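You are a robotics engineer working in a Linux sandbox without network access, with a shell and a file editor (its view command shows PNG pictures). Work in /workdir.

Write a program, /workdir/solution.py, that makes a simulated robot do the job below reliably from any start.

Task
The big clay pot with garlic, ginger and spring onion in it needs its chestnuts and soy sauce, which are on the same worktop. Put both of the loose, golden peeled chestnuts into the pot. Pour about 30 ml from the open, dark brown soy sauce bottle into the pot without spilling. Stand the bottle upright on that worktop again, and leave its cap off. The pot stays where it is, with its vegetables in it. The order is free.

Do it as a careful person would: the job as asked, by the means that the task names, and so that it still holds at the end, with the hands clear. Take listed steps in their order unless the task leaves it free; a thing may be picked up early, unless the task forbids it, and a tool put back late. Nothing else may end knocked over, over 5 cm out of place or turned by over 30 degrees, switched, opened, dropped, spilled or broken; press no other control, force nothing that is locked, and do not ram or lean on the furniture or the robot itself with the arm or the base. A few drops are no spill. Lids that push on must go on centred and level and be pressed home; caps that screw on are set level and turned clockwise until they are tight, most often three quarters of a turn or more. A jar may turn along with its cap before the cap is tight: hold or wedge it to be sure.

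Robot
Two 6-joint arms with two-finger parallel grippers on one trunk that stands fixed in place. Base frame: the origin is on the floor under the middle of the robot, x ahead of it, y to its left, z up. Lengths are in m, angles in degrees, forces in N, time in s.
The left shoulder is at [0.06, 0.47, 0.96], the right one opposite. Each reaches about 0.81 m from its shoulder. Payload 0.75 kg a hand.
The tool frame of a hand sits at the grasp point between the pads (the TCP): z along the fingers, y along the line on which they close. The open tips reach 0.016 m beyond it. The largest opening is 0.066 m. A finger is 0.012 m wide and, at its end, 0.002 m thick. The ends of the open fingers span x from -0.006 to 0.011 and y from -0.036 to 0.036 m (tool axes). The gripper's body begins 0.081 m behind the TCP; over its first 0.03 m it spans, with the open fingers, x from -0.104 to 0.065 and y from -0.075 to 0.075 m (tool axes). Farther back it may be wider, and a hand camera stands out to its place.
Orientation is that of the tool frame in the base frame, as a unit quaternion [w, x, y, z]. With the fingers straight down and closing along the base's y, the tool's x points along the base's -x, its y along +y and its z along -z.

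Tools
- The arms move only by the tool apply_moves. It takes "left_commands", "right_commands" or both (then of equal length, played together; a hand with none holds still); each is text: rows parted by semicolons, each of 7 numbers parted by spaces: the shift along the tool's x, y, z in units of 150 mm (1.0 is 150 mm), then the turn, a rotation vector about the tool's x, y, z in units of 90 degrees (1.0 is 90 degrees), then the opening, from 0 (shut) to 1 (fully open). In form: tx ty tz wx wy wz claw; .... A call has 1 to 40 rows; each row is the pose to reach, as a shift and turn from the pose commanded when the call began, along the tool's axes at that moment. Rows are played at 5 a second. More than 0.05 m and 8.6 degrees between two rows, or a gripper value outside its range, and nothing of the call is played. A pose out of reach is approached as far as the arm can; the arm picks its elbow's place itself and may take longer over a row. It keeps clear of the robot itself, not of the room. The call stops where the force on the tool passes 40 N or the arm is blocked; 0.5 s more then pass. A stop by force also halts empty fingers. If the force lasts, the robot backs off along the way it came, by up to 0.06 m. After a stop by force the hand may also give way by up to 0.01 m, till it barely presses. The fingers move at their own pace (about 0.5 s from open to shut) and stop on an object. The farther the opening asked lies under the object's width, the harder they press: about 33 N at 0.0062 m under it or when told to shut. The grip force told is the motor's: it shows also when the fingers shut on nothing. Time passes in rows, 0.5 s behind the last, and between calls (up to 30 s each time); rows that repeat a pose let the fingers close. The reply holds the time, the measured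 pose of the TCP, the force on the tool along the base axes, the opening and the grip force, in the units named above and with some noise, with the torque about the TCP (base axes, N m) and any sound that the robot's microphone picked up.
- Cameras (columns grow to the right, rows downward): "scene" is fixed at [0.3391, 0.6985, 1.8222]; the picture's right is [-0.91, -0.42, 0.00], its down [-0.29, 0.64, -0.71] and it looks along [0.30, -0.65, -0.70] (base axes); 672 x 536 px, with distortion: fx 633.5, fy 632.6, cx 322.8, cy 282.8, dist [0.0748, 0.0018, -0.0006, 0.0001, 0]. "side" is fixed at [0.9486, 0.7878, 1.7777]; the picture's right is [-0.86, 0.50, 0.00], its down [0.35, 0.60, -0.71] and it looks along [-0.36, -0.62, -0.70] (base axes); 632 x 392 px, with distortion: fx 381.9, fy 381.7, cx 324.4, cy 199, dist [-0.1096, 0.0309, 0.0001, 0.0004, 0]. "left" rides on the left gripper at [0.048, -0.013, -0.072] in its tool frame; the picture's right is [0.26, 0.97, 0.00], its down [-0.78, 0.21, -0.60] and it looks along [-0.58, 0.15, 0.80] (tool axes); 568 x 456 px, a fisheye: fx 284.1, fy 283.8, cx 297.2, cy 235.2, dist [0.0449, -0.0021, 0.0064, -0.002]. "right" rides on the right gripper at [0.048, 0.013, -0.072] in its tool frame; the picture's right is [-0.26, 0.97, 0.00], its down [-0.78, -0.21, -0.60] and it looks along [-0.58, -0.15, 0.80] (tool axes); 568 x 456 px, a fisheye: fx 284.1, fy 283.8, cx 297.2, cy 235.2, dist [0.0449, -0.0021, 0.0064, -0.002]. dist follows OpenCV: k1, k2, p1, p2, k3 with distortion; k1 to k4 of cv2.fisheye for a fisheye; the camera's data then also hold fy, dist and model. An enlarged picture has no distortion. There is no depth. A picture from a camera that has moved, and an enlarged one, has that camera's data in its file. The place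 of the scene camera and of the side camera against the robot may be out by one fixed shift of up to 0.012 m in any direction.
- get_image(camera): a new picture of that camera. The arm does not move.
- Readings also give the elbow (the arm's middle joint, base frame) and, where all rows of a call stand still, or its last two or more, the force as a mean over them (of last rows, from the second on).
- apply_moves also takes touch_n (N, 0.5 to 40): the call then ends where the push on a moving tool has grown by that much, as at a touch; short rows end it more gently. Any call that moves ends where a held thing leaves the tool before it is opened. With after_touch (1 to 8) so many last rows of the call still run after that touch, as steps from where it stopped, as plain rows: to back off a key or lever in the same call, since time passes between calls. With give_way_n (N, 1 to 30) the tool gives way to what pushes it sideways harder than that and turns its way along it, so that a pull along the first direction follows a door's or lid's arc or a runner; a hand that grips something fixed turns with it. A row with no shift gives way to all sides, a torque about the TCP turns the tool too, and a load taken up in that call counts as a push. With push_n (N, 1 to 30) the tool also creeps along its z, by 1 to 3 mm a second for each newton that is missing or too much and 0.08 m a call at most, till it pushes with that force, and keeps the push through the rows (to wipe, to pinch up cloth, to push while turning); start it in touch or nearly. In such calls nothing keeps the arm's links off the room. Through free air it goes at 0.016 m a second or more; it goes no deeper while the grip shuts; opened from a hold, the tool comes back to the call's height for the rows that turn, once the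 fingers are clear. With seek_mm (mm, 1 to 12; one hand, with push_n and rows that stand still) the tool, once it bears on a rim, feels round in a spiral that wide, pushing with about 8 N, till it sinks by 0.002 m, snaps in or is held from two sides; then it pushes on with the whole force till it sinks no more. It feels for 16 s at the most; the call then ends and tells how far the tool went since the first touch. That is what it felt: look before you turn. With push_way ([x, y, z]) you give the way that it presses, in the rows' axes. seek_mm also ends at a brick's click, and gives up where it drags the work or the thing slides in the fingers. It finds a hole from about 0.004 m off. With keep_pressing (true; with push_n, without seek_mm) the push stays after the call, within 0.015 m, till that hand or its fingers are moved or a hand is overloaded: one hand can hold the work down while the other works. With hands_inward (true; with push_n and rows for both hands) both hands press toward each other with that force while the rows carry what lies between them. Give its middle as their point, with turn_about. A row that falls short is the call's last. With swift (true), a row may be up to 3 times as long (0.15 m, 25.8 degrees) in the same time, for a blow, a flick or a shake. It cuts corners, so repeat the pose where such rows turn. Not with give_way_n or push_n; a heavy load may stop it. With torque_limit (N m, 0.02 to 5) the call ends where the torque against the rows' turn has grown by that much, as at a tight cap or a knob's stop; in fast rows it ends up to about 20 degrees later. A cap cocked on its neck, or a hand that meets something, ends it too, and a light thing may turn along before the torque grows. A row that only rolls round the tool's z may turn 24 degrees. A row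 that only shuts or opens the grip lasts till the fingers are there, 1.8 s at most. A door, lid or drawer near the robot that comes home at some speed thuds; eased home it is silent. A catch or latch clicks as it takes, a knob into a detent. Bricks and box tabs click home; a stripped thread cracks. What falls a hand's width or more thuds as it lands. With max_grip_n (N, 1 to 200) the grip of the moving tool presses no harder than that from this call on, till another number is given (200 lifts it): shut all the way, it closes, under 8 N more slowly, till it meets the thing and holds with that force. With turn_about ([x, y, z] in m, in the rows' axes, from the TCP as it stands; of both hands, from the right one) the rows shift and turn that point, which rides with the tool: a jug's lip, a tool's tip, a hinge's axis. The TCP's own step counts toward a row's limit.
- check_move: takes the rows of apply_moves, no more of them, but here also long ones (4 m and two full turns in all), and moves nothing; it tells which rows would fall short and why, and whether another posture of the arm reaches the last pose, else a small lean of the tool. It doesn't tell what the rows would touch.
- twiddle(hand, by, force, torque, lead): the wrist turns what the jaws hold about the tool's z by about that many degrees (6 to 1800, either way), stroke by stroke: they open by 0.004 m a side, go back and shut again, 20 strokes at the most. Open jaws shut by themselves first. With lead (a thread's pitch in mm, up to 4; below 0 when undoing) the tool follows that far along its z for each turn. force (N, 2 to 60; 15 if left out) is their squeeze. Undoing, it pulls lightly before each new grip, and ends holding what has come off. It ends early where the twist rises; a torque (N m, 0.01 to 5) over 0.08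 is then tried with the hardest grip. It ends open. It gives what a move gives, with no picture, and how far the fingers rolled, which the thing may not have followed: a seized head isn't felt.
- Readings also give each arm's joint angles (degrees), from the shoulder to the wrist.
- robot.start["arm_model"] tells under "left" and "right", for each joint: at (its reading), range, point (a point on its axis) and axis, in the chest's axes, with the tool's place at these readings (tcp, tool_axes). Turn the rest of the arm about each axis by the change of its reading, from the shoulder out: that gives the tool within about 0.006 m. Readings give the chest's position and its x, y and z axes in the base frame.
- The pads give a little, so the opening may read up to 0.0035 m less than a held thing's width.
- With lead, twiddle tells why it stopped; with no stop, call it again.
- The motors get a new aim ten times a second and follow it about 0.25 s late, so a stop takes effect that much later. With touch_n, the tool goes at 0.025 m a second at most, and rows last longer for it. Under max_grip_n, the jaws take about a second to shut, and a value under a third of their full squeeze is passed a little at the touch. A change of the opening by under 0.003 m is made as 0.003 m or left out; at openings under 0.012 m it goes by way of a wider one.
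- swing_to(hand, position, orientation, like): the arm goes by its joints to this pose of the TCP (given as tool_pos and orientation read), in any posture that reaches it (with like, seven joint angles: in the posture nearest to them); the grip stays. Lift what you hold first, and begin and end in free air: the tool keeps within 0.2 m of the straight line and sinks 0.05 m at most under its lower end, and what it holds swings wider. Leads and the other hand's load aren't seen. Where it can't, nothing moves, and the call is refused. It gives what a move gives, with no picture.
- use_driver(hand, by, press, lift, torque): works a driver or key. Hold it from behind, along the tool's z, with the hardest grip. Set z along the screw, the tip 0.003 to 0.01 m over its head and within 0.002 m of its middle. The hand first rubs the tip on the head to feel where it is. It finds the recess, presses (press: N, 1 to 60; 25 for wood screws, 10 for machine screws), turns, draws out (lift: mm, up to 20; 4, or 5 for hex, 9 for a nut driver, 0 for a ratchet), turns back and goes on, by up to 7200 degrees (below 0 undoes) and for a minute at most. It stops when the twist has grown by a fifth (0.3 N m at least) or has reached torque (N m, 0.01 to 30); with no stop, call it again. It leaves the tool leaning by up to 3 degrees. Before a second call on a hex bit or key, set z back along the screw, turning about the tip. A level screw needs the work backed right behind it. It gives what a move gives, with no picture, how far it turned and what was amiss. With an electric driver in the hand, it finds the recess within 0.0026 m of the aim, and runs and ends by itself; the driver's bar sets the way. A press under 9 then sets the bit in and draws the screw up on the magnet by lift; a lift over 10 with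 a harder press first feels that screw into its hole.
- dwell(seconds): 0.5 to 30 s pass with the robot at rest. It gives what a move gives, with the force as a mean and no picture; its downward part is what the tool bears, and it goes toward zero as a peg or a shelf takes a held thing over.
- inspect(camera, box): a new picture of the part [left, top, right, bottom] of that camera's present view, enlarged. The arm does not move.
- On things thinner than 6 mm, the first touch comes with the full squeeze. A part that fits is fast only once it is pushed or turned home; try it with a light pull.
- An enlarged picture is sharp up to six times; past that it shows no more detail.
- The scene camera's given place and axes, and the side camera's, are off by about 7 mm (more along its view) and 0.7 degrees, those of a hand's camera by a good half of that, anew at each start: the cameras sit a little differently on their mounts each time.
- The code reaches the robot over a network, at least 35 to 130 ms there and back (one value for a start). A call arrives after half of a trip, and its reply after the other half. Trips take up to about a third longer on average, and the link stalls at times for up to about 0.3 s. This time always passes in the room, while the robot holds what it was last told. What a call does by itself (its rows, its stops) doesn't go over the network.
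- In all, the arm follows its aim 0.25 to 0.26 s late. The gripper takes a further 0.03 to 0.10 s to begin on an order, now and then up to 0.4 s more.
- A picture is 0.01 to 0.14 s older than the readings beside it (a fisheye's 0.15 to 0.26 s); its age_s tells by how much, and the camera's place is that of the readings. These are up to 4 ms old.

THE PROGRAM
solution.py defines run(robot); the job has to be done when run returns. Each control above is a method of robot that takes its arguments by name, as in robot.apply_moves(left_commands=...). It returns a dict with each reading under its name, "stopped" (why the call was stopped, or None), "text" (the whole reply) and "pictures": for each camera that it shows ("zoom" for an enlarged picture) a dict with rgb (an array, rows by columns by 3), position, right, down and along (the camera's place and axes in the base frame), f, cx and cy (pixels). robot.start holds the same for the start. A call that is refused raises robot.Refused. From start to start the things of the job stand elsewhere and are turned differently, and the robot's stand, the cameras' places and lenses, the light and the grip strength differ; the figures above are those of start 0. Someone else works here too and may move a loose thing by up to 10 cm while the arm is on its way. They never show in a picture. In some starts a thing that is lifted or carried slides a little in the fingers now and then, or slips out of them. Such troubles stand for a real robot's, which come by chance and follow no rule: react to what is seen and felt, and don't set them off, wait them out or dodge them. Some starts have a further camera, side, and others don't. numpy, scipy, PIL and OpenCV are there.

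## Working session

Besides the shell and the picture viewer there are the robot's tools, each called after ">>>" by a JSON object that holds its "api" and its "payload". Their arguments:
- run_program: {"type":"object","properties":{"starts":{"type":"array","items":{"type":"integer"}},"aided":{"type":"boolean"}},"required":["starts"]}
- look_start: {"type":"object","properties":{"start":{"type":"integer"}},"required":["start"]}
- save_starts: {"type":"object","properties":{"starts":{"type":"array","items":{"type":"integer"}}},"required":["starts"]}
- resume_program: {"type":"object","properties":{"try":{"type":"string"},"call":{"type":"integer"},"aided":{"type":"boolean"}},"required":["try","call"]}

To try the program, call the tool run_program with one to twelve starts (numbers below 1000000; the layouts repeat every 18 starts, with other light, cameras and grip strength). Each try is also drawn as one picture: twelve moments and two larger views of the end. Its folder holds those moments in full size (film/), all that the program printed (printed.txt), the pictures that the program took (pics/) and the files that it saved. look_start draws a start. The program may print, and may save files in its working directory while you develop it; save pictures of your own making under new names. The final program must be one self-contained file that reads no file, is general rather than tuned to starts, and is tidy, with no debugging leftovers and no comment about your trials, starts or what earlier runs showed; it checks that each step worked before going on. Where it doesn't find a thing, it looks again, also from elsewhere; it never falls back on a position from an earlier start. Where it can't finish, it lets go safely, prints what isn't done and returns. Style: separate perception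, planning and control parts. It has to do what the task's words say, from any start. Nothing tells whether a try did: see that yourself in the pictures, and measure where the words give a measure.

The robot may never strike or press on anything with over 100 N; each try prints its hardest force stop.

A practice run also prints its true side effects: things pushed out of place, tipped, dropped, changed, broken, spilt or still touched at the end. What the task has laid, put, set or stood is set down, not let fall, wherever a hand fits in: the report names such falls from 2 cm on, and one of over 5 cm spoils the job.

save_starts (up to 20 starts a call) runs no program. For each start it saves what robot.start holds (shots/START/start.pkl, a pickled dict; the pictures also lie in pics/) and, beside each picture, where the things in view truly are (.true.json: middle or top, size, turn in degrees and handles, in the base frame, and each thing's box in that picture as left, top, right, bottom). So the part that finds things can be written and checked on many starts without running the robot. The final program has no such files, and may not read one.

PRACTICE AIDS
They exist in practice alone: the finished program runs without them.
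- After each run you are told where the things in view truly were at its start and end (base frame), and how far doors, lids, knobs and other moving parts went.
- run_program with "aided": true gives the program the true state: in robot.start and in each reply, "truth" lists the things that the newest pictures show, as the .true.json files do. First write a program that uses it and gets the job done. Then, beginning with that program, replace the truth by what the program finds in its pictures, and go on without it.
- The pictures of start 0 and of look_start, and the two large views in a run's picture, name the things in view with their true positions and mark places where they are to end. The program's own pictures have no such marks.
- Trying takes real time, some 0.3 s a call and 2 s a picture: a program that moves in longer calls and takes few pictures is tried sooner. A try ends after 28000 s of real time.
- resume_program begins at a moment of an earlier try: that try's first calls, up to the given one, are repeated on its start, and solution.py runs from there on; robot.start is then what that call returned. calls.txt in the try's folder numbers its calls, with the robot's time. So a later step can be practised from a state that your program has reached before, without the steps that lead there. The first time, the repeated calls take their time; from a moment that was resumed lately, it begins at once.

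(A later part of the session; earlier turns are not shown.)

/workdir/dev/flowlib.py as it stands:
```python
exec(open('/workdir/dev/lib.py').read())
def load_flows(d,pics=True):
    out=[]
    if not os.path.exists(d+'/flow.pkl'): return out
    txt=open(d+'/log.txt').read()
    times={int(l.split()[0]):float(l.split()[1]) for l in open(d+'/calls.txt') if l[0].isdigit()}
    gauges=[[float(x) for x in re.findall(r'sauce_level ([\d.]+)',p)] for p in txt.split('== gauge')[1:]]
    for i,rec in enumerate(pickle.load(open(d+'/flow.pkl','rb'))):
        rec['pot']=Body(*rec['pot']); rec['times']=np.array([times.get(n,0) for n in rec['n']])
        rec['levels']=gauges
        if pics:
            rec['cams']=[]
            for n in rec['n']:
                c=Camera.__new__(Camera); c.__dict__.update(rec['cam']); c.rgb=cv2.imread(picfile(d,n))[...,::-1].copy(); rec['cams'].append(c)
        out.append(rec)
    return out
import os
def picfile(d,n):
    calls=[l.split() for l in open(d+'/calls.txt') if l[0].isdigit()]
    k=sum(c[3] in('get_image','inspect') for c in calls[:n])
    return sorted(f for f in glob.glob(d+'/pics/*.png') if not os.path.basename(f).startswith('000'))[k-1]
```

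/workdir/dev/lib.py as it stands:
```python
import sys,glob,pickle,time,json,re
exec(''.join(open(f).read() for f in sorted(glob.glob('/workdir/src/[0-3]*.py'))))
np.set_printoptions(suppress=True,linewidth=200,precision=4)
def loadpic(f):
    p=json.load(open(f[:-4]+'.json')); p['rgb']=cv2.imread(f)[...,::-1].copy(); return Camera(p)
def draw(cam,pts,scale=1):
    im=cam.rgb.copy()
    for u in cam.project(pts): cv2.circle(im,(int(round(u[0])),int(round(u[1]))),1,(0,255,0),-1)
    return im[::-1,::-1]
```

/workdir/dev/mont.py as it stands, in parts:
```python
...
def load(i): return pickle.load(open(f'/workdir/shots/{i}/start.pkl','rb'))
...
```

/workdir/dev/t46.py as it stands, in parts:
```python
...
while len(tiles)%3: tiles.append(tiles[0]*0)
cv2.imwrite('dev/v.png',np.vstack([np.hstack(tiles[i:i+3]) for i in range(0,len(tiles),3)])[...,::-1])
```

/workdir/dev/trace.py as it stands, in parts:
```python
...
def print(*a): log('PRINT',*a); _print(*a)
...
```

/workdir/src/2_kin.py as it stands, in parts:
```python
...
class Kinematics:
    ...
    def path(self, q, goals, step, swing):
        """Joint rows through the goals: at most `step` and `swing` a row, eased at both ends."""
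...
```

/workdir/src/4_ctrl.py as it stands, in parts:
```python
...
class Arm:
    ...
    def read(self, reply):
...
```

View /workdir/runs/030_start3001/film.png

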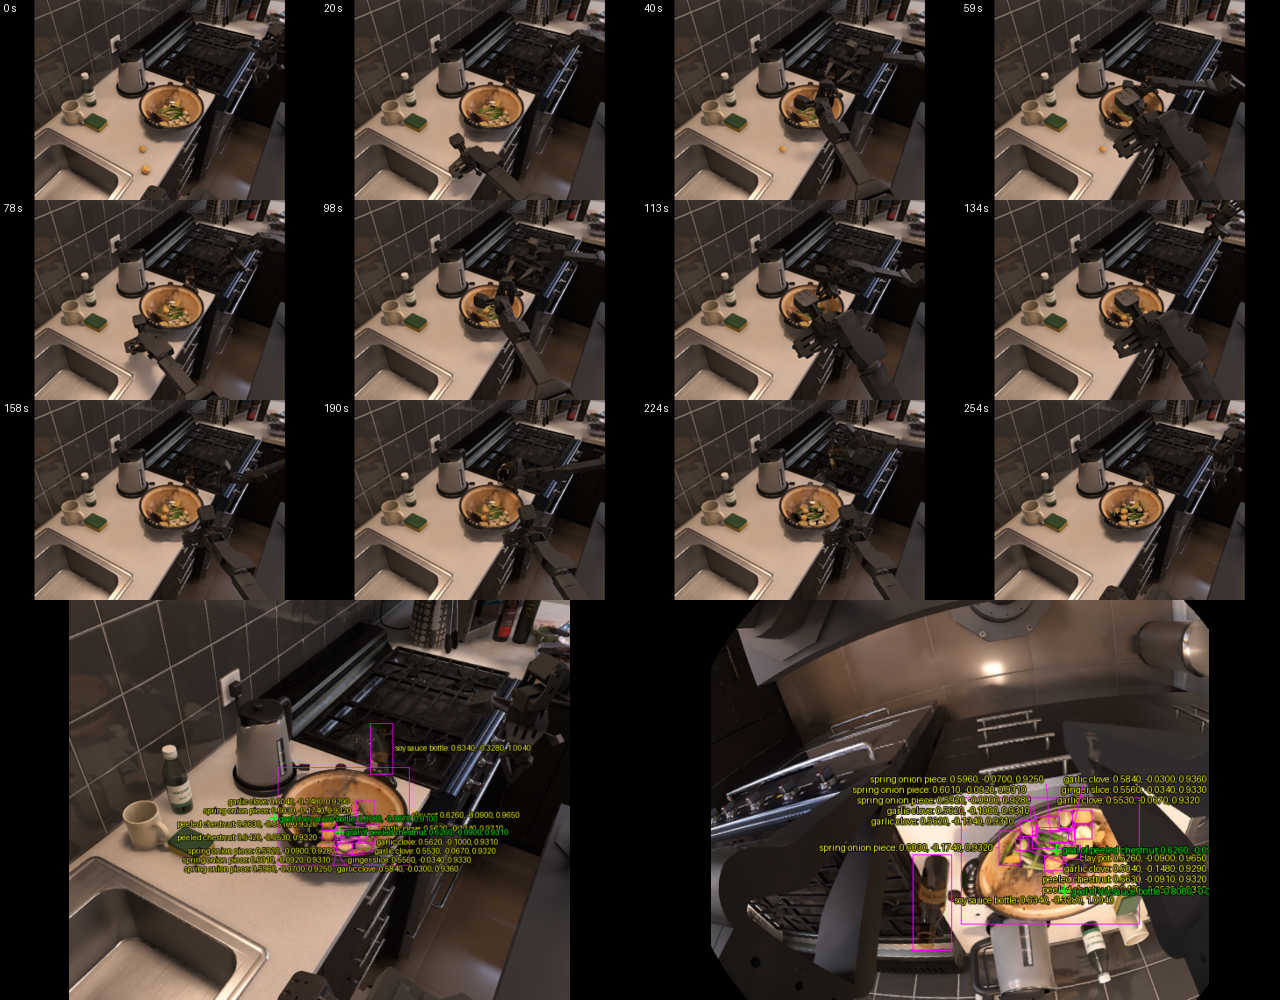

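```bash
cd /workdir; for f in dev/hop.py dev/hop2.py dev/hop3.py dev/hop4.py; do echo "--- $f"; cat $f; done; head -5 runs/030_start3001/calls.txt; ls runs/030_start3001 runs/030_start3001/film; ls runs/030_start3001/pics | head -8
```

```text
--- dev/hop.py

import pickle
SPOTS={0:(0.035,-0.02),1:(0.08,0.0),2:(0.04,0.045)}
def _plan(kin, held, pot, tilt, height):
    ahead = heading(kin.azimuth(pot.foot))
    rolled = [Pose(None, tool_axes(bearing(ahead) - kin.inward * 30, 18, -kin.inward * roll)) for roll in np.arange(0, 125, 0.5)]
    level, wanted = (min(rolled, key=lambda pose: abs(tilt_of(pose, held) - angle)) for angle in (85, tilt))
    mouth = level.R @ (held.foot + held.axis * BOTTLE_HEIGHT)
    short,side=SPOTS[_S['v']]
    spot=pot.foot-ahead*short+np.cross(UP,ahead)*side
    return Pose(at_height(spot - mouth, pot.foot[2] + height), wanted.R)
plan_pour=_plan
plan_stream_view=lambda kin,pot: plan_pot_view(kin,pot,.2)
def _pour(self, arm, watcher):
    R=arm.robot._r; _S['v']=VARIANT(R); log('VARIANT',_S['v']); rec=dict(v=_S['v'],rows=[])
    brim = tilt_keeping(self.filled)
    arm.settle(plan_pour(arm.kin, self.held, arm.pot, 55, 0.22), 0.02, 1)
    goal = plan_pour(arm.kin, self.held, arm.pot, brim - 10, 0.18)
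    arm.settle(goal, 0.006, 3, step=0.01); self.check_held(arm); wide=watcher.look(); box=ring(watcher.pot,.13,.05,np.arange(0,360,10),wide.position)[0]; watcher.enlarge(wide,box)
    log('mouth',arm.pose.to_base(self.held.foot+self.held.axis*BOTTLE_HEIGHT)-arm.pot.foot)
    def note(r,what):
        [log('SOUND',r.get('t'),l) for l in r['text'].split('\n') if 'thud' in l or 'sound' in l or 'heard' in l]; rec['rows'].append((r.get('t'),what,[(t['name'],t['centre'],t.get('tilt')) for t in r.get('truth',[]) if t['name'][:3] in('gar','gin','spr','cla','soy')]))
    def wait(n):
        for _ in range(n): note(R.dwell(seconds=.5),'w')
    tilt=self.tip(arm,brim-tilt_of(arm.pose,self.held),rows=8); note(arm.reply,'tip')
    while tilt<brim+3.4:
        tilt=self.tip(arm,.5); note(arm.reply,'tip %.1f'%(tilt-brim)); wait(3)
    wait(3); self.tip(arm,-8); note(arm.reply,'back'); wait(30); watcher.enlarge(wide,box)
    pickle.dump(rec,open('hop.pkl','wb'))
    raise KeyboardInterrupt
Sauce.pour=_pour
Sauce.stand=lambda *a:None
Chestnuts.do=lambda s:[]
_run2=run
def run(robot):
    try: _run2(robot)
    except KeyboardInterrupt: pass
VARIANT=lambda R:1
--- dev/hop2.py

import pickle
plan_stream_view=lambda kin,pot: plan_pot_view(kin,pot,.2)
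def _pour(self, arm, watcher):
    R=arm.robot._r; rec=dict(v=0,rows=[],filled=self.filled); _S['rec']=rec
    brim = tilt_keeping(self.filled)
    arm.settle(plan_pour(arm.kin, self.held, arm.pot, 55, 0.22), 0.02, 1)
    goal = plan_pour(arm.kin, self.held, arm.pot, brim - 10, 0.18)
    arm.settle(goal, 0.006, 3, step=0.01); self.check_held(arm); wide=watcher.look(); box=ring(watcher.pot,.13,.05,np.arange(0,360,10),wide.position)[0]; watcher.enlarge(wide,box)
    def note(r,what):
        [log('SOUND',r.get('t'),l) for l in r['text'].split('\n') if 'heard' in l]
        rec['rows'].append((r.get('t'),what,[(t['name'],t['centre'],t.get('tilt')) for t in r.get('truth',[]) if t['name'][:3] in('gar','gin','spr','cla','soy')]))
    def wait(n):
        for _ in range(n): note(R.dwell(seconds=.5),'w')
    tilt=self.tip(arm,brim+1-tilt_of(arm.pose,self.held),rows=10); note(arm.reply,'tip %.2f'%(tilt-brim)); wait(2)
    while tilt<brim+3.9:
        before=tilt; tilt=self.tip(arm,.3); note(arm.reply,'tip %.2f'%(tilt-brim)); wait(1 if tilt-before<.1 else 4 if tilt<brim+2 else 10)
    self.tip(arm,-8); note(arm.reply,'back'); wait(10); watcher.enlarge(wide,box)
    self.poured=30
    pickle.dump(rec,open('hop.pkl','wb'))
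Sauce.pour=_pour
Chestnuts.do=lambda s:[]
DOSE_SLACK=29
Worktop.park=lambda s:None
--- dev/hop3.py

import pickle
plan_stream_view=lambda kin,pot: plan_pot_view(kin,pot,.2)
def _pour(self, arm, watcher):
    R=arm.robot._r; rec=dict(v=0,rows=[],filled=self.filled); _S['rec']=rec
    brim = tilt_keeping(self.filled)
    arm.settle(plan_pour(arm.kin, self.held, arm.pot, 55, 0.22), 0.02, 1)
    goal = plan_pour(arm.kin, self.held, arm.pot, brim - 10, 0.18)
    arm.settle(goal, 0.006, 3, step=0.01); self.check_held(arm); wide=watcher.look(); box=ring(watcher.pot,.13,.05,np.arange(0,360,10),wide.position)[0]; watcher.enlarge(wide,box)
    def note(r,what):
        [log('SOUND',r.get('t'),l) for l in r['text'].split('\n') if 'heard' in l]
        rec['rows'].append((r.get('t'),what,[(t['name'],t['centre'],t.get('tilt')) for t in r.get('truth',[]) if t['name'][:3] in('gar','gin','spr','cla','soy')]))
    def wait(n):
        for _ in range(n): note(R.check_move(right_commands='0 0 0 0 0 0 0'),'w')
    tilt=self.tip(arm,brim+1-tilt_of(arm.pose,self.held),rows=10); note(arm.reply,'tip %.2f'%(tilt-brim))
    while tilt<brim+3.2:
        before=tilt; tilt=self.tip(arm,.5); note(arm.reply,'tip %.2f'%(tilt-brim)); wait(25)
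    wait(25); self.tip(arm,-8); note(arm.reply,'back'); wait(220); note(R.dwell(seconds=.5),'end'); watcher.enlarge(wide,box)
    pickle.dump(rec,open('hop.pkl','wb'))
    raise KeyboardInterrupt
Sauce.pour=_pour
Sauce.stand=lambda *a:None
Chestnuts.do=lambda s:[]
_run2=run
def run(robot):
    try: _run2(robot)
    except KeyboardInterrupt: pass
--- dev/hop4.py

import pickle
plan_stream_view=lambda kin,pot: plan_pot_view(kin,pot,.2)
def _pour(self, arm, watcher):
    R=arm.robot._r; rec=dict(v=0,rows=[],filled=self.filled); _S['rec']=rec
    brim = tilt_keeping(self.filled)
    arm.settle(plan_pour(arm.kin, self.held, arm.pot, 55, 0.22), 0.02, 1)
    goal = plan_pour(arm.kin, self.held, arm.pot, brim - 10, 0.18)
    arm.settle(goal, 0.006, 3, step=0.01); self.check_held(arm); wide=watcher.look(); box=ring(watcher.pot,.13,.05,np.arange(0,360,10),wide.position)[0]; watcher.enlarge(wide,box)
    def note(r,what):
        [log('SOUND',r.get('t'),l) for l in r['text'].split('\n') if 'heard' in l]
        rec['rows'].append((r.get('t'),what,[(t['name'],t['centre'],t.get('tilt')) for t in r.get('truth',[]) if t['name'][:3] in('gar','gin','spr','cla','soy')]))
    def wait(n):
        for _ in range(n): note(R.dwell(seconds=.5),'w')
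    tilt=self.tip(arm,brim+.5-tilt_of(arm.pose,self.held),rows=10); note(arm.reply,'tip %.2f'%(tilt-brim))
    tilt=self.tip(arm,brim+3.6-tilt,rows=2); note(arm.reply,'tip %.2f'%(tilt-brim)); wait(3)
    self.tip(arm,-8); note(arm.reply,'back'); wait(22); watcher.enlarge(wide,box)
    self.poured=30
    pickle.dump(rec,open('hop.pkl','wb'))
Sauce.pour=_pour
Chestnuts.do=lambda s:[]
DOSE_SLACK=29
Worktop.park=lambda s:None
1 2.6 s apply_moves
2 2.7 s get_image
3 4.1 s apply_moves
4 4.1 s get_image
5 6.8 s apply_moves
runs/030_start3001:
calls.txt
film
film.png
pics
printed.txt
solution.py

runs/030_start3001/film:
00_0s.png
01_20s.png
02_40s.png
03_59s.png
04_78s.png
05_98s.png
06_113s.png
07_134s.png
08_158s.png
09_190s.png
10_224s.png
11_254s.png
000_left.json
000_left.png
000_right.json
000_right.png
000_scene.json
000_scene.png
000_side.json
000_side.png
```

```bash
cd /workdir && cat > dev/t52.py <<'E'
# t52.py RUN : list calls with times compactly, and frame-to-frame changes in watcher frames
exec(open('/workdir/dev/flowlib.py').read())
d=glob.glob('runs/*start'+sys.argv[1])[-1]
calls=[l.split() for l in open(d+'/calls.txt') if l[0].isdigit()]
files=sorted(f for f in glob.glob(d+'/pics/*.png') if not os.path.basename(f).startswith('000'))
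k=0; out=[]; prev=None; last=None
for c in calls:
    if c[3] in('get_image','inspect'):
        f=files[k]; k+=1
        if float(c[1])>float(sys.argv[2]):
            s=''
            if 'zoom' in f:
                im=cv2.GaussianBlur(cv2.imread(f),(0,0),2).astype(np.float32)
                if prev is not None and prev.shape==im.shape: s='d%d'%((abs(im-prev).max(2)>30).sum())
                prev=im
            out.append('%s@%s %s %s'%(c[0],c[1],os.path.basename(f)[:-4],s))
    elif float(c[1])>float(sys.argv[2]): out.append('[%s@%s]'%(c[0],c[1]))
print(' | '.join(out))
E
python3 dev/t52.py 3001 188; echo; python3 dev/t52.py 3011 140
```

```text
[138@189.7] | 139@189.7 165_zoom  | 140@189.8 166_zoom d0 | 141@189.9 167_zoom d0 | 142@190.0 168_zoom d0 | 143@190.1 169_zoom d0 | 144@190.2 170_zoom d0 | 145@190.2 171_zoom d0 | 146@190.3 172_zoom d0 | [147@191.1] | 148@191.2 174_zoom d0 | 149@191.2 175_zoom d0 | 150@191.3 176_zoom d213 | 151@191.4 177_zoom d0 | 152@191.5 178_zoom d0 | 153@191.5 179_zoom d0 | 154@191.6 180_zoom d0 | 155@191.7 181_zoom d8062 | 156@191.8 182_zoom d0 | 157@191.9 183_zoom d0 | 158@191.9 184_zoom d0 | 159@192.0 185_zoom d0 | 160@192.1 186_zoom d0 | 161@192.2 187_zoom d0 | [162@193.0] | 163@193.0 189_zoom d562 | 164@193.1 190_zoom d0 | 165@193.2 191_zoom d0 | 166@193.3 192_zoom d0 | 167@193.4 193_zoom d0 | 168@193.4 194_zoom d0 | 169@193.5 195_zoom d0 | 170@193.6 196_zoom d0 | 171@193.7 197_zoom d0 | 172@193.8 198_zoom d0 | 173@193.8 199_zoom d5213 | 174@193.9 200_zoom d0 | 175@194.0 201_zoom d0 | [176@194.8] | 177@194.8 203_zoom d116 | 178@194.9 204_zoom d0 | 179@195.0 205_zoom d0 | 180@195.1 206_zoom d0 | 181@195.2 207_zoom d0 | 182@195.2 208_zoom d7472 | 183@195.3 209_zoom d0 | 184@195.4 210_zoom d0 | 185@195.5 211_zoom d0 | 186@195.6 212_zoom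 d0 | 187@195.7 213_zoom d0 | 188@195.8 214_zoom d0 | 189@195.8 215_zoom d0 | [190@196.6] | 191@196.7 217_zoom d85 | 192@196.8 218_zoom d0 | 193@196.8 219_zoom d0 | 194@196.9 220_zoom d0 | 195@197.0 221_zoom d0 | 196@197.1 222_zoom d0 | 197@197.2 223_zoom d0 | 198@197.3 224_zoom d0 | 199@197.3 225_zoom d0 | 200@197.4 226_zoom d0 | 201@197.5 227_zoom d0 | 202@197.6 228_zoom d0 | 203@197.7 229_zoom d0 | [204@198.6] | 205@198.7 231_zoom d87 | 206@198.8 232_zoom d0 | 207@198.8 233_zoom d0 | 208@198.9 234_zoom d0 | 209@199.0 235_zoom d0 | 210@199.1 236_zoom d0 | 211@199.2 237_zoom d0 | 212@199.3 238_zoom d0 | 213@199.4 239_zoom d0 | 214@199.5 240_zoom d0 | 215@199.6 241_zoom d0 | 216@199.7 242_zoom d0 | 217@199.8 244_zoom d0 | [218@200.7] | 219@200.8 246_zoom d114 | 220@200.9 247_zoom d0 | 221@201.0 248_zoom d0 | 222@201.0 249_zoom d0 | 223@201.1 250_zoom d0 | 224@201.2 251_zoom d0 | 225@201.3 252_zoom d0 | 226@201.4 253_zoom d0 | 227@201.4 254_zoom d0 | 228@201.5 255_zoom d0 | 229@201.6 256_zoom d0 | 230@201.7 257_zoom d0 | [231@202.5] | 232@202.5 259_zoom d84 | 233@202.6 260_zoom d120 | 234@202.7 261_zoom d209 | 235@202.8 262_zoom d34 | 236@202.8 263_zoom d289 | 237@202.9 264_zoom d422 | 238@203.0 265_zoom d2163 | 239@203.1 266_zoom d2258 | 240@203.1 267_zoom d4900 | 241@203.2 268_zoom d1893 | 242@203.3 269_zoom d341 | 243@203.4 270_zoom d267 | [244@204.1] | 245@204.2 272_zoom d3057 | 246@204.3 273_zoom d980 | 247@204.6 274_zoom d1320 | 248@204.7 275_zoom d1265 | 249@204.7 276_zoom d913 | 250@204.8 277_zoom d1458 | 251@204.9 278_zoom d1628 | 252@205.0 279_zoom d1079 | 253@205.1 280_zoom d1165 | 254@205.2 281_zoom d1148 | 255@205.2 282_zoom d1609 | 256@205.3 283_zoom d891 | 257@205.4 284_zoom d743 | 258@205.5 285_zoom d800 | 259@205.6 286_zoom d1443 | 260@205.6 287_zoom d1181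 | 261@205.7 288_zoom d1005 | 262@205.8 289_zoom d904 | 263@205.9 290_zoom d433 | 264@206.0 291_zoom d868 | 265@206.1 292_zoom d1110 | 266@206.2 293_zoom d838 | 267@206.2 294_zoom d314 | 268@206.3 295_zoom d1020 | 269@206.4 296_zoom d5916 | 270@206.5 297_zoom d6974 | 271@206.5 298_zoom d8592 | 272@206.6 299_zoom d1076 | 273@206.7 300_zoom d700 | 274@207.0 301_zoom d20172 | 275@207.1 302_zoom d15876 | 276@207.2 303_zoom d18306 | 277@207.2 304_zoom d16546 | 278@207.3 305_zoom d7040 | 279@207.4 306_zoom d5030 | 280@207.5 307_zoom d997 | 281@207.6 308_zoom d933 | 282@207.6 309_zoom d523 | 283@207.7 310_zoom d243 | 284@207.8 311_zoom d822 | 285@207.9 312_zoom d3614 | [286@208.7] | 287@208.7 314_zoom d272 | 288@208.8 315_zoom d356 | 289@208.9 316_zoom d279 | 290@209.0 317_zoom d391 | 291@209.1 318_zoom d143 | 292@209.1 319_zoom d135 | 293@209.2 320_zoom d255 | 294@209.3 321_zoom d355 | 295@209.4 322_zoom d189 | 296@209.5 323_zoom d406 | 297@209.5 324_zoom d330 | 298@209.6 325_zoom d275 | [299@210.4] | 300@210.4 328_zoom d260 | 301@210.6 329_zoom d112 | 302@210.7 330_zoom d788 | 303@210.7 331_zoom d0 | 304@210.8 332_zoom d0 | 305@210.9 333_zoom d319 | 306@211.0 334_zoom d9902 | 307@211.0 335_zoom d425 | 308@211.1 336_zoom d92 | 309@211.2 337_zoom d843 | 310@211.3 338_zoom d7608 | 311@211.4 339_zoom d985 | [312@212.2] | 313@212.3 341_zoom d5133 | 314@212.4 342_zoom d6296 | 315@212.5 343_zoom d1102 | 316@212.6 344_zoom d5994 | 317@212.7 345_zoom d1519 | 318@212.7 346_zoom d7641 | 319@212.8 347_zoom d5687 | 320@212.9 348_zoom d647 | 321@213.0 349_zoom d9506 | 322@213.1 350_zoom d1451 | 323@213.2 351_zoom d1492 | 324@213.2 352_zoom d1154 | 325@213.3 353_zoom d1326 | 326@213.4 354_zoom d5816 | 327@213.5 355_zoom d1236 | 328@213.6 356_zoom d807 | 329@213.7 357_zoom d863 | 330@213.7 358_zoom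 d910 | 331@213.8 359_zoom d2368 | 332@213.9 360_zoom d1526 | 333@214.0 361_zoom d1499 | 334@214.1 362_zoom d4827 | 335@214.1 363_zoom d6006 | 336@214.2 364_zoom d4515 | 337@214.3 365_zoom d7475 | 338@214.4 366_zoom d913 | 339@214.5 367_zoom d7777 | 340@214.6 368_zoom d572 | 341@214.6 369_zoom d11501 | 342@214.7 370_zoom d6419 | 343@214.8 371_zoom d1612 | 344@214.9 372_zoom d1630 | 345@214.9 373_zoom d1657 | 346@215.0 374_zoom d1556 | [347@215.8] | 348@215.9 376_zoom d9250 | 349@215.9 377_zoom d4934 | 350@216.0 378_zoom d6735 | 351@216.1 379_zoom d7402 | 352@216.2 380_zoom d8740 | 353@216.2 381_zoom d7074 | 354@216.3 382_zoom d5355 | 355@216.4 383_zoom d3149 | 356@216.5 384_zoom d3765 | 357@216.6 385_zoom d3798 | 358@216.7 386_zoom d7470 | 359@216.7 387_zoom d8008 | 360@216.8 388_zoom d7317 | 361@216.9 389_zoom d5068 | 362@217.0 390_zoom d6753 | 363@217.0 391_zoom d5729 | 364@217.1 392_zoom d15107 | [365@217.9] | [366@220.7] | [367@224.2] | 368@224.3 397_right  | [369@228.8] | 370@228.9 399_right  | [371@233.4] | [372@234.2] | [373@234.9] | [374@235.7] | [375@236.5] | [376@237.2] | [377@238.0] | [378@240.3] | [379@242.7] | [380@244.9] | 381@244.9 411_right  | 382@245.5 412_zoom d248552 | [383@246.4] | 384@246.4 414_right  | 385@247.0 415_zoom d76184 | [386@250.7] | [387@253.8]

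[105@140.5] | 106@140.6 127_zoom  | 107@140.7 128_zoom d0 | 108@140.7 129_zoom d0 | 109@140.8 130_zoom d0 | 110@140.9 131_zoom d0 | 111@141.0 132_zoom d0 | 112@141.1 133_zoom d0 | 113@141.1 134_zoom d2669 | [114@141.9] | 115@142.0 136_zoom d0 | 116@142.1 137_zoom d0 | 117@142.1 138_zoom d0 | 118@142.2 139_zoom d0 | 119@142.3 140_zoom d0 | 120@142.4 141_zoom d0 | 121@142.5 142_zoom d0 | 122@142.6 143_zoom d0 | 123@142.7 144_zoom d0 | 124@142.7 145_zoom d0 | 125@142.8 146_zoom d0 | 126@142.9 147_zoom d0 | 127@143.0 148_zoom d0 | 128@143.0 149_zoom d0 | [129@143.8] | 130@143.9 151_zoom d215 | 131@144.0 152_zoom d0 | 132@144.1 153_zoom d0 | 133@144.1 154_zoom d0 | 134@144.2 155_zoom d0 | 135@144.3 156_zoom d0 | 136@144.4 157_zoom d0 | 137@144.5 158_zoom d0 | 138@144.6 159_zoom d0 | 139@144.6 160_zoom d0 | 140@144.7 161_zoom d0 | 141@144.8 162_zoom d0 | 142@144.9 163_zoom d0 | [143@145.7] | 144@145.7 166_zoom d0 | 145@145.8 167_zoom d0 | 146@145.9 168_zoom d0 | 147@146.0 169_zoom d0 | 148@146.1 170_zoom d0 | 149@146.2 171_zoom d0 | 150@146.2 172_zoom d0 | 151@146.3 173_zoom d0 | 152@146.4 174_zoom d0 | 153@146.5 175_zoom d0 | 154@146.6 176_zoom d0 | 155@146.6 177_zoom d0 | 156@146.7 178_zoom d0 | [157@147.5] | 158@147.6 180_zoom d447 | 159@147.7 181_zoom d18 | 160@147.7 182_zoom d0 | 161@147.8 183_zoom d0 | 162@147.9 184_zoom d0 | 163@148.0 185_zoom d0 | 164@148.1 186_zoom d0 | 165@148.1 187_zoom d0 | 166@148.2 188_zoom d0 | 167@148.3 189_zoom d0 | 168@148.4 190_zoom d0 | 169@148.4 191_zoom d0 | 170@148.5 192_zoom d0 | [171@149.3] | 172@149.4 194_zoom d0 | 173@149.4 195_zoom d0 | 174@149.5 196_zoom d0 | 175@149.6 197_zoom d0 | 176@149.7 198_zoom d0 | 177@149.8 199_zoom d0 | 178@149.8 200_zoom d0 | 179@149.9 201_zoom d0 | 180@150.0 202_zoom d0 | 181@150.1 203_zoom d0 | 182@150.2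 204_zoom d0 | 183@150.3 205_zoom d0 | 184@150.4 206_zoom d0 | [185@151.2] | 186@151.2 208_zoom d199 | 187@151.3 209_zoom d0 | 188@151.4 210_zoom d0 | 189@151.4 211_zoom d0 | 190@151.5 212_zoom d42 | 191@151.6 213_zoom d495 | 192@151.7 214_zoom d1381 | 193@151.8 215_zoom d671 | 194@151.9 216_zoom d210 | 195@152.0 217_zoom d199 | 196@152.1 218_zoom d347 | 197@152.2 219_zoom d356 | 198@152.2 220_zoom d494 | [199@153.1] | 200@153.1 222_zoom d1447 | 201@153.2 223_zoom d1810 | 202@153.3 224_zoom d1996 | 203@153.4 225_zoom d2227 | 204@153.4 227_zoom d1825 | 205@153.5 228_zoom d2252 | 206@153.6 229_zoom d3534 | 207@153.7 230_zoom d2656 | 208@153.8 231_zoom d2752 | 209@153.8 232_zoom d3629 | 210@153.9 233_zoom d3691 | 211@154.0 234_zoom d3878 | 212@154.1 235_zoom d2940 | 213@154.2 236_zoom d3719 | 214@154.3 237_zoom d4712 | 215@154.3 238_zoom d3226 | 216@154.4 239_zoom d2675 | 217@154.5 240_zoom d2394 | 218@154.6 241_zoom d2474 | 219@154.7 242_zoom d2540 | 220@154.7 243_zoom d3137 | 221@154.8 244_zoom d4072 | 222@154.9 245_zoom d3198 | 223@155.0 246_zoom d1992 | 224@155.1 247_zoom d2848 | 225@155.1 248_zoom d2678 | 226@155.2 249_zoom d2583 | 227@155.3 250_zoom d2780 | 228@155.4 251_zoom d3150 | 229@155.5 252_zoom d1853 | 230@155.6 253_zoom d1320 | 231@155.7 254_zoom d972 | 232@155.7 255_zoom d1557 | 233@155.8 256_zoom d2075 | 234@155.9 257_zoom d2405 | 235@156.0 258_zoom d1017 | 236@156.0 259_zoom d906 | 237@156.1 260_zoom d2063 | 238@156.2 261_zoom d2174 | 239@156.3 262_zoom d1119 | 240@156.4 263_zoom d1173 | 241@156.4 264_zoom d1188 | [242@157.2] | 243@157.3 266_zoom d2268 | 244@157.4 267_zoom d353 | 245@157.4 268_zoom d291 | 246@157.5 269_zoom d52 | 247@157.6 270_zoom d448 | 248@157.7 271_zoom d465 | 249@157.8 272_zoom d274 | 250@157.8 273_zoom d333 | 251@157.9 274_zoom d485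 | 252@158.0 275_zoom d248 | 253@158.1 276_zoom d306 | 254@158.2 277_zoom d268 | 255@158.2 278_zoom d265 | [256@159.0] | 257@159.1 280_zoom d4931 | 258@159.2 281_zoom d2403 | 259@159.2 282_zoom d10892 | 260@159.3 283_zoom d14410 | 261@159.4 284_zoom d2300 | 262@159.5 285_zoom d2550 | 263@159.6 286_zoom d2105 | 264@159.6 287_zoom d2358 | 265@159.7 288_zoom d1753 | 266@159.8 289_zoom d5368 | 267@159.9 290_zoom d4582 | 268@160.0 291_zoom d4624 | 269@160.1 292_zoom d5528 | 270@160.1 293_zoom d3630 | 271@160.2 294_zoom d4418 | 272@160.3 295_zoom d7445 | 273@160.4 296_zoom d3898 | 274@160.4 297_zoom d5803 | 275@160.5 298_zoom d6190 | 276@160.6 299_zoom d10140 | 277@160.7 300_zoom d5549 | 278@160.8 301_zoom d3176 | 279@160.9 302_zoom d3592 | 280@160.9 303_zoom d8676 | 281@161.0 304_zoom d8299 | 282@161.1 305_zoom d2676 | 283@161.2 306_zoom d2294 | 284@161.3 307_zoom d3219 | 285@161.3 308_zoom d4399 | 286@161.4 309_zoom d5186 | 287@161.5 310_zoom d1093 | 288@161.6 312_zoom d7454 | 289@161.7 313_zoom d757 | 290@161.8 314_zoom d775 | 291@161.8 315_zoom d4689 | 292@161.9 316_zoom d678 | 293@162.0 317_zoom d702 | 294@162.1 318_zoom d933 | 295@162.2 319_zoom d710 | 296@162.3 320_zoom d728 | 297@162.3 321_zoom d966 | 298@162.4 322_zoom d944 | 299@162.5 323_zoom d858 | 300@162.6 324_zoom d980 | [301@163.4] | 302@163.4 326_zoom d2106 | 303@163.6 327_zoom d5244 | 304@163.7 328_zoom d5459 | 305@163.8 329_zoom d3975 | 306@163.9 330_zoom d2850 | 307@164.0 331_zoom d1938 | 308@164.1 332_zoom d3186 | 309@164.1 333_zoom d4709 | 310@164.2 334_zoom d6007 | 311@164.3 335_zoom d9136 | 312@164.4 336_zoom d5430 | 313@164.5 337_zoom d4903 | 314@164.5 338_zoom d2178 | 315@164.6 339_zoom d4470 | 316@164.7 340_zoom d6105 | 317@164.8 341_zoom d8705 | 318@164.9 342_zoom d9837 | 319@165.0 343_zoom d6499 |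 [320@165.8] | 321@165.8 345_zoom d11616 | [322@166.6] | [323@169.4] | [324@173.2] | 325@173.2 350_right  | [326@178.2] | 327@178.3 352_right  | [328@182.6] | [329@184.2] | [330@185.1] | [331@185.9] | [332@186.7] | [333@187.4] | [334@188.3] | [335@190.1] | [336@192.5] | [337@194.7] | [338@196.7] | 339@196.8 366_right  | 340@197.4 367_zoom d234826 | [341@198.4] | 342@198.5 369_right  | 343@199.1 370_zoom d18484 | [344@202.5] | [345@205.8]
```

```bash
cd /workdir && cat > dev/t53.py <<'E'
# t53.py START n1 n2 ... : montage of pictures by file number
import sys,glob,cv2,numpy as np
d=glob.glob('runs/*start'+sys.argv[1])[-1]; ims=[]
for n in sys.argv[2:]:
    f=glob.glob(d+'/pics/%03d_*.png'%int(n))
    if not f: continue
    im=cv2.imread(f[0])[::-1,::-1]; im=cv2.resize(im,(400,int(400*im.shape[0]/im.shape[1])),interpolation=cv2.INTER_AREA)
    cv2.putText(im,n,(5,20),0,.7,(0,255,0),2); ims.append(im)
h=max(i.shape[0] for i in ims); ims=[np.pad(i,((0,h-i.shape[0]),(0,0),(0,0))) for i in ims]
while len(ims)%4: ims.append(np.zeros_like(ims[0]))
cv2.imwrite('dev/v.png',np.vstack([np.hstack(ims[i:i+4]) for i in range(0,len(ims),4)]))
E
python3 dev/t53.py 3001 257 266 267 268 295 296 297 298 300 301 302 303
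```

```text
(no output)
```

View /workdir/dev/v.png

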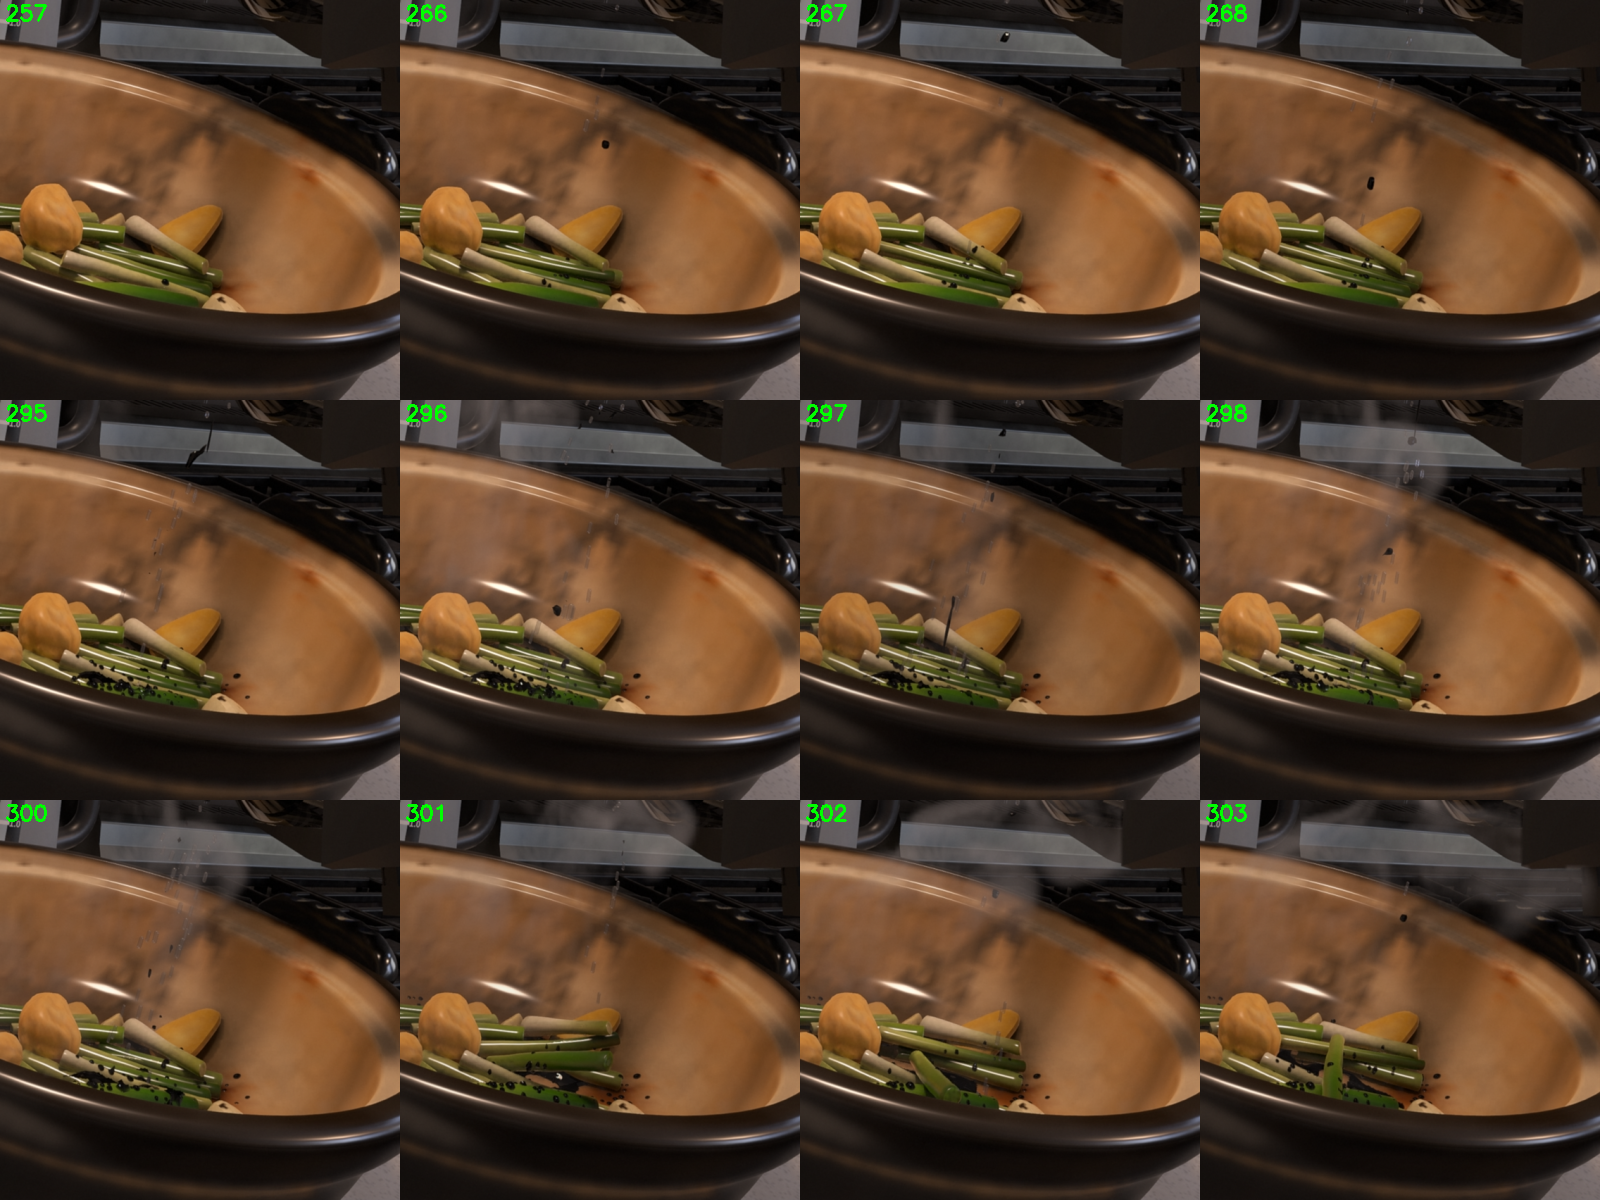

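```bash
cd /workdir && ls -d runs/*/ | while read d; do if [ -f $d/hop.pkl ]; then echo -n "$d "; fi; done; echo; cat > dev/t54.py <<'E'
import sys,glob,pickle,numpy as np,re
from scipy.optimize import linear_sum_assignment as lsa
for f in sorted(glob.glob('runs/*/hop.pkl')):
    r=pickle.load(open(f,'rb')); prev=None; out=[]
    for t,what,things in r['rows']:
        P=[(n,np.array(c)) for n,c,_ in things if n[:3] in('gar','gin','spr')]
        s=''
        if prev and P:
            C=np.array([[np.linalg.norm(a[1]-b[1])+(a[0]!=b[0]) for b in P] for a in prev]); i,j=lsa(C); dd=np.sort(C[i,j]); dd=dd[dd<1]
            m=dd[-1]*1000 if len(dd) else 0; s='%d'%round(m) if m>=.5 else '.'
            if max(p[1][2] for p in P)>.95: s+='^'
        if what!='w': s=' <%s>'%what+s
        out.append(s); prev=P or prev
    print(f[5:-8],'v',r['v'],len(prev or []),' '.join(out).replace('. .','..').replace('. .','..')[:600]); print('   ',re.findall(r'SOUND ([\d.]+)',open(f[:-7]+'log.txt').read()), r['rows'][0][0])
E
python3 dev/t54.py
```

```text
runs/020_start133/ runs/020_start151/ runs/020_start169/ runs/020_start187/ runs/021_start133/ runs/021_start151/ runs/021_start169/ runs/021_start187/ runs/022_start114/ runs/022_start117/ runs/022_start123/ runs/022_start126/ runs/022_start127/ runs/022_start128/ runs/022_start133/ runs/022_start151/ runs/023_start117/ runs/023_start123/ runs/023_start126/ runs/023_start133/ runs/024_start117/ runs/024_start123/ runs/024_start126/ runs/024_start133/ 
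020_start133 v 2 11  <tip>  <tip -0.3>....  <tip 0.0>....  <tip 0.5>....  <tip 1.0>....  <tip 1.0>....  <tip 1.9>....  <tip 2.2>....  <tip 2.6>....  <tip 3.6>. 1 . 1 69 69 13  <back>50 4 1 .......... 2 28 14 26 1 ......... 1 3 2 ...........
    [] 52.3
020_start151 v 2 11  <tip>  <tip -0.1>....  <tip 0.1>....  <tip 0.5>....  <tip 1.2>....  <tip 1.3>....  <tip 1.9>....  <tip 3.0>.. 43 52  <tip 3.1>92^ 74 1 1  <tip 3.4>... 1  <tip 3.9>.. 1 1 ...  <back>30^ 34 20 80 10 89 89 1 1 ................................
    [] 51.5
020_start169 v 2 11  <tip>  <tip -0.1>....  <tip 0.3>....  <tip 1.1>....  <tip 1.1>....  <tip 1.5>....  <tip 1.9>....  <tip 2.5>.. 1 1  <tip 3.5>. 16 12 . 1 26 18  <back>. 1 1 1 .....................................
    [] 53.9
020_start187 v 2 11  <tip>  <tip -0.2>....  <tip 0.5>....  <tip 0.9>....  <tip 1.5>....  <tip 1.9>....  <tip 2.5>....  <tip 2.6>.. 1 .  <tip 3.2>3 73 1 .  <tip 3.9>. 4 .. 1 . 1  <back>. 17 17 8 34 28 12 2 . 3 5 4 .............................
    [] 52.6
021_start133 v 1 11  <tip>  <tip -0.2>....  <tip 0.4>....  <tip 0.8>....  <tip 1.0>....  <tip 1.5>....  <tip 2.1>....  <tip 2.3>....  <tip 2.8>.. 1 9  <tip 3.7>.. 1 . 1 75 4  <back>36 37 2 33^ 253^ 263 .........................
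    ['99.1'] 53.8
021_start151 v 1 11  <tip>  <tip -0.0>....  <tip 0.1>....  <tip 0.8>....  <tip 1.4>....  <tip 1.7>....  <tip 1.9>....  <tip 2.3>....  <tip 3.0>....  <tip 3.4>. 4 . 27 29 30 30  <back>8 53 101 1 ...........................
    [] 54.4
021_start169 v 1 11  <tip>  <tip -0.2>....  <tip 0.5>....  <tip 0.7>....  <tip 1.3>....  <tip 1.7>....  <tip 2.3>....  <tip 2.6>....  <tip 3.0>....  <tip 3.5>1 19 24 41 43 31 22  <back>16 8 10 12 2 ..........................
    [] 54.4
021_start187 v 1 11  <tip>  <tip -0.6>....  <tip -0.6>....  <tip 0.3>....  <tip 0.4>....  <tip 1.0>....  <tip 1.4>....  <tip 2.3>....  <tip 2.4>....  <tip 2.5>....  <tip 3.5>. 10 73 66 35 24 77  <back>10 13 7 5 9 7 3 ........................
    [] 53.4
022_start114 v 0 10  <tip 0.02> ..  <tip 0.66>.....  <tip 0.95>.....  <tip 1.00>..  <tip 1.18>.....  <tip 1.51>.....  <tip 2.03>...........  <tip 2.01>..  <tip 2.74>. 1 .........  <tip 2.76>..  <tip 3.05>...... 2 ....  <tip 3.43>1 3 1 2 107^ 107 5 10 11 5 4  <tip 3.81>.. 2 1 2 . 1 . 1 1 .  <tip 3.81>..  <tip 4.27>2 1 9 64 1 . 1 1 1 ..  <back>3 5 5 1 .......
    [] 67.2
022_start117 v 0 11  <tip 0.11> ..  <tip 0.32>.....  <tip 0.74>.....  <tip 0.90>.....  <tip 1.69>... 2 .  <tip 1.61>. 5  <tip 2.40>4 1 ... 1 .....  <tip 2.33>..  <tip 2.33>..  <tip 3.04>2 46^ 34 39 9 10 5 3 1 ..  <tip 3.17>3 1 130^ .^ 1^ 1^ 2^ 2^ 2^ 2^ 1^  <tip 3.34>.^ .^ 1^ .^ .^ .^ .^ .^ .^ 1^ 1^  <tip 4.15>.^ .^ 1^ .^ .^ .^ .^ 1^ .^ .^ .^  <back>.^ .^ .^ .^ .^ .^ .^ .^ .^ .^ .^
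    ['110.6'] 53.8
022_start123 v 0 11  <tip 0.41> ..  <tip 0.49>..  <tip 1.22>.....  <tip 1.36>.....  <tip 1.44>..  <tip 2.12>...... 1 ....  <tip 2.18>..  <tip 2.20>..  <tip 2.98>6 3 3 1 8 9 4 30 . 10 .  <tip 3.11>1 1 14 2 6 7 .....  <tip 3.68>1 1 ...... 1 ..  <tip 3.61>..  <tip 3.89>1 1 . 82 82 1 1 25 ...  <tip 4.29>1 .. 1 1 1 1 1 .. 1  <back>...........
    [] 63.0
022_start126 v 0 11  <tip 0.30> ..  <tip 0.27>..  <tip 0.91>.....  <tip 0.91>..  <tip 1.07>.....  <tip 1.26>. 1 ...  <tip 1.53>.....  <tip 2.43>.. 86 . 4 4 6 5 6 7 8  <tip 2.34>. 2  <tip 2.84>1 1 6 1 .......  <tip 3.28>2 1 . 1 10 7 1 9 26 1 1^  <tip 3.20>1 .  <tip 3.77>2 2 1 ... 1 1 ...  <tip 3.72>..  <tip 4.06>. 2 .. 2 2 3 .. 1 .  <back>2 2 .. 1 1 1 ....
    ['134.1'] 72.4
022_start127 v 0 11  <tip 0.29> ..  <tip 0.72>.....  <tip 0.85>.... 1  <tip 1.62>2 . 1 ..  <tip 1.67>1 1  <tip 1.79>4 13 1 ..  <tip 2.08>3 4 4 13 2 3 3 4 1 1 1  <tip 2.52>1 1 1 5 2 48^ 41 4 4 8 4  <tip 2.59>6 2  <tip 3.19>.. 1 3 18 13 .... 1  <tip 3.11>..  <tip 3.81>.. 1 ........  <tip 3.80>..  <tip 3.79>..  <tip 4.51>....... 1 ...  <back>1 ..........
    [] 113.2
022_start128 v 0 11  <tip 0.30> ..  <tip 0.95>.....  <tip 0.99>..  <tip 1.61>.....  <tip 1.56>..  <tip 2.08>. 1 2 .. 43 .... 1  <tip 2.21>1 2 9 48 2 2 1 ....  <tip 2.77>1 1 1 4 4 4 20 8 1 ..  <tip 2.77>..  <tip 3.30>15 1 6 2 2 2 .....  <tip 3.23>..  <tip 3.92>5 3 19 5 2 .. 6 25 24 3  <back>40^ 70 63 7 9 47 3 ....
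    [] 53.2
022_start133 v 0 11  <tip 0.19> ..  <tip 0.09>..  <tip 0.76>.....  <tip 0.97>.....  <tip 1.16>.....  <tip 1.84>.....  <tip 2.25>....... 45 . 1 .  <tip 2.27>..  <tip 2.48>. 45 1 ........  <tip 3.12>45 ........ 45 .  <tip 3.24>...........  <tip 3.78>5 . 1 . 1 .... 1 9  <tip 3.72>29^ 30  <tip 4.22>4 9 8 3 9 1 .....  <back>1 . 48 8 10 50 . 1 ...
    ['151.5', '170.2'] 67.3
022_start151 v 0 11  <tip 0.42> ..  <tip 0.57>.....  <tip 1.05>.....  <tip 1.57>.....  <tip 1.77>.....  <tip 1.83>..  <tip 2.35>...........  <tip 2.35>..  <tip 2.89>........ 1 ..  <tip 2.91>..  <tip 3.49>45 ..........  <tip 3.84>45 1 . 56 .......  <tip 3.97>...........  <back>1 8 12 12 12 2 1 1 ...
    [] 56.3
023_start117 v 0 11  <tip 0.31>  <tip 0.83>..........................  <tip 1.43>..........................  <tip 1.55>..........................  <tip 2.31>........ 3 .......... 2 3 3 . 1 1 1  <tip 2.72>1 1 ...... 2 . 1 . 2 2 ............  <tip 3.50>............................ 1 1 . 1 1 1 1 1 1 ..............  <back>1 1 1 1 2 1 1 1 5 6 4 2 3 1 1 ..... 1 . 1 .. 1 ...................................................................................................................................................................................................  <end>.
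    [] 70.3
023_start123 v 0 11  <tip 0.24>  <tip 0.86>..........................  <tip 1.58>..........................  <tip 1.76>..........................  <tip 2.41>.............. 26^ 41^ 29 6 3 5 2 1 ....  <tip 2.40>1 ......... 1 .......... 1 .. 1 .  <tip 3.35>1 ..... 1 .. 1 ...... 1 1 .. 1 .. 66^ 122^ 51 6 1 1 ......... 1 1 1 58^ 46 5 10 3 1 2 1 2 2  <back>10 4 13 14 5 1 23 13 22 2 3 5 1 1 1 1 . 1 . 2 12 10 5 1 .............. 1 1 .......... 1 ......................................... 1 .. 1 ...... 1 ......................................................................................................................  <
    [] 68.8
023_start126 v 0 11  <tip -0.05>  <tip 0.52>..........................  <tip 1.07>..........................  <tip 1.32>..........................  <tip 1.97>..........................  <tip 2.26>..........................  <tip 2.88>.... 1 .....................  <tip 3.21>......................... 1 3 2 2 1 1 1 1 1 1 ........ 1 1 1 1 1 2 1 1  <back>1 .. 1 1 1 1 1 ............. 1 ... 3 3 13^ 22^ 22^ 34 6 2 2 4 5 1 1 1 2 2 1 3 3 7 6 2 4 1 1 1 5 . 2 2 5 . 1 1 1 1 1 1 1 1 1 1 1 1 1 2 2 2 1 2 1 3 2 2 2 2 1 1 . 1 1 1 1 1 2 ... 4 2 ....... 1 1 4 2 1 .. 1 1 3 24 4 1 .... 1 1 1 .... 1 1 . 1 ... 1 1 1 .. 1 .. 1 1 1 1 .. 1
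    [] 68.2
023_start133 v 0 11  <tip 0.37>  <tip 0.87>..........................  <tip 1.39>..........................  <tip 1.47>..........................  <tip 2.05>..........................  <tip 2.33>....................... 1 1 1  <tip 2.99>..........................  <tip 3.75>........................................... 1 .......  <back>1 2 1 1 2 2 2 1 1 1 1 . 1 . 1 1 6 6 79^ 30^ 12^ 45^ 65 4 3 1 1 44 44 2 1 3 2 2 4 1 1 9 8 8 24^ 50^ 28^ 46^ 24 1 2 2 2 12 8 5 1 1 11 6 4 8 7 104^ 10^ 30 19 5 5 11 9 10 3 11 6 5 88 2 1 86 86 3 78 78 2 3 3 3 3 2 1 1 3 1 .... 2 2 2 1 1 2 ............. 1 1 .................................
    [] 66.2
024_start117 v 0 11  <tip -0.27>  <tip 3.42>... 122^  <back>28 6 11 43 77 1 1 4 2 ..............
    [] 72.7
024_start123 v 0 11  <tip 0.22>  <tip 3.16>.. 1 .  <back>. 19 6 9 27 8 .................
    [] 71.5
024_start126 v 0 11  <tip -0.97>  <tip 2.93>... 4  <back>30 9 16 66 128 19 ......... 5 19 2 5 6 29 25 2
    [] 71.4
024_start133 v 0 11  <tip -0.53>  <tip 3.39>....  <back>7 4 15 1 ...................
    [] 73.3
```

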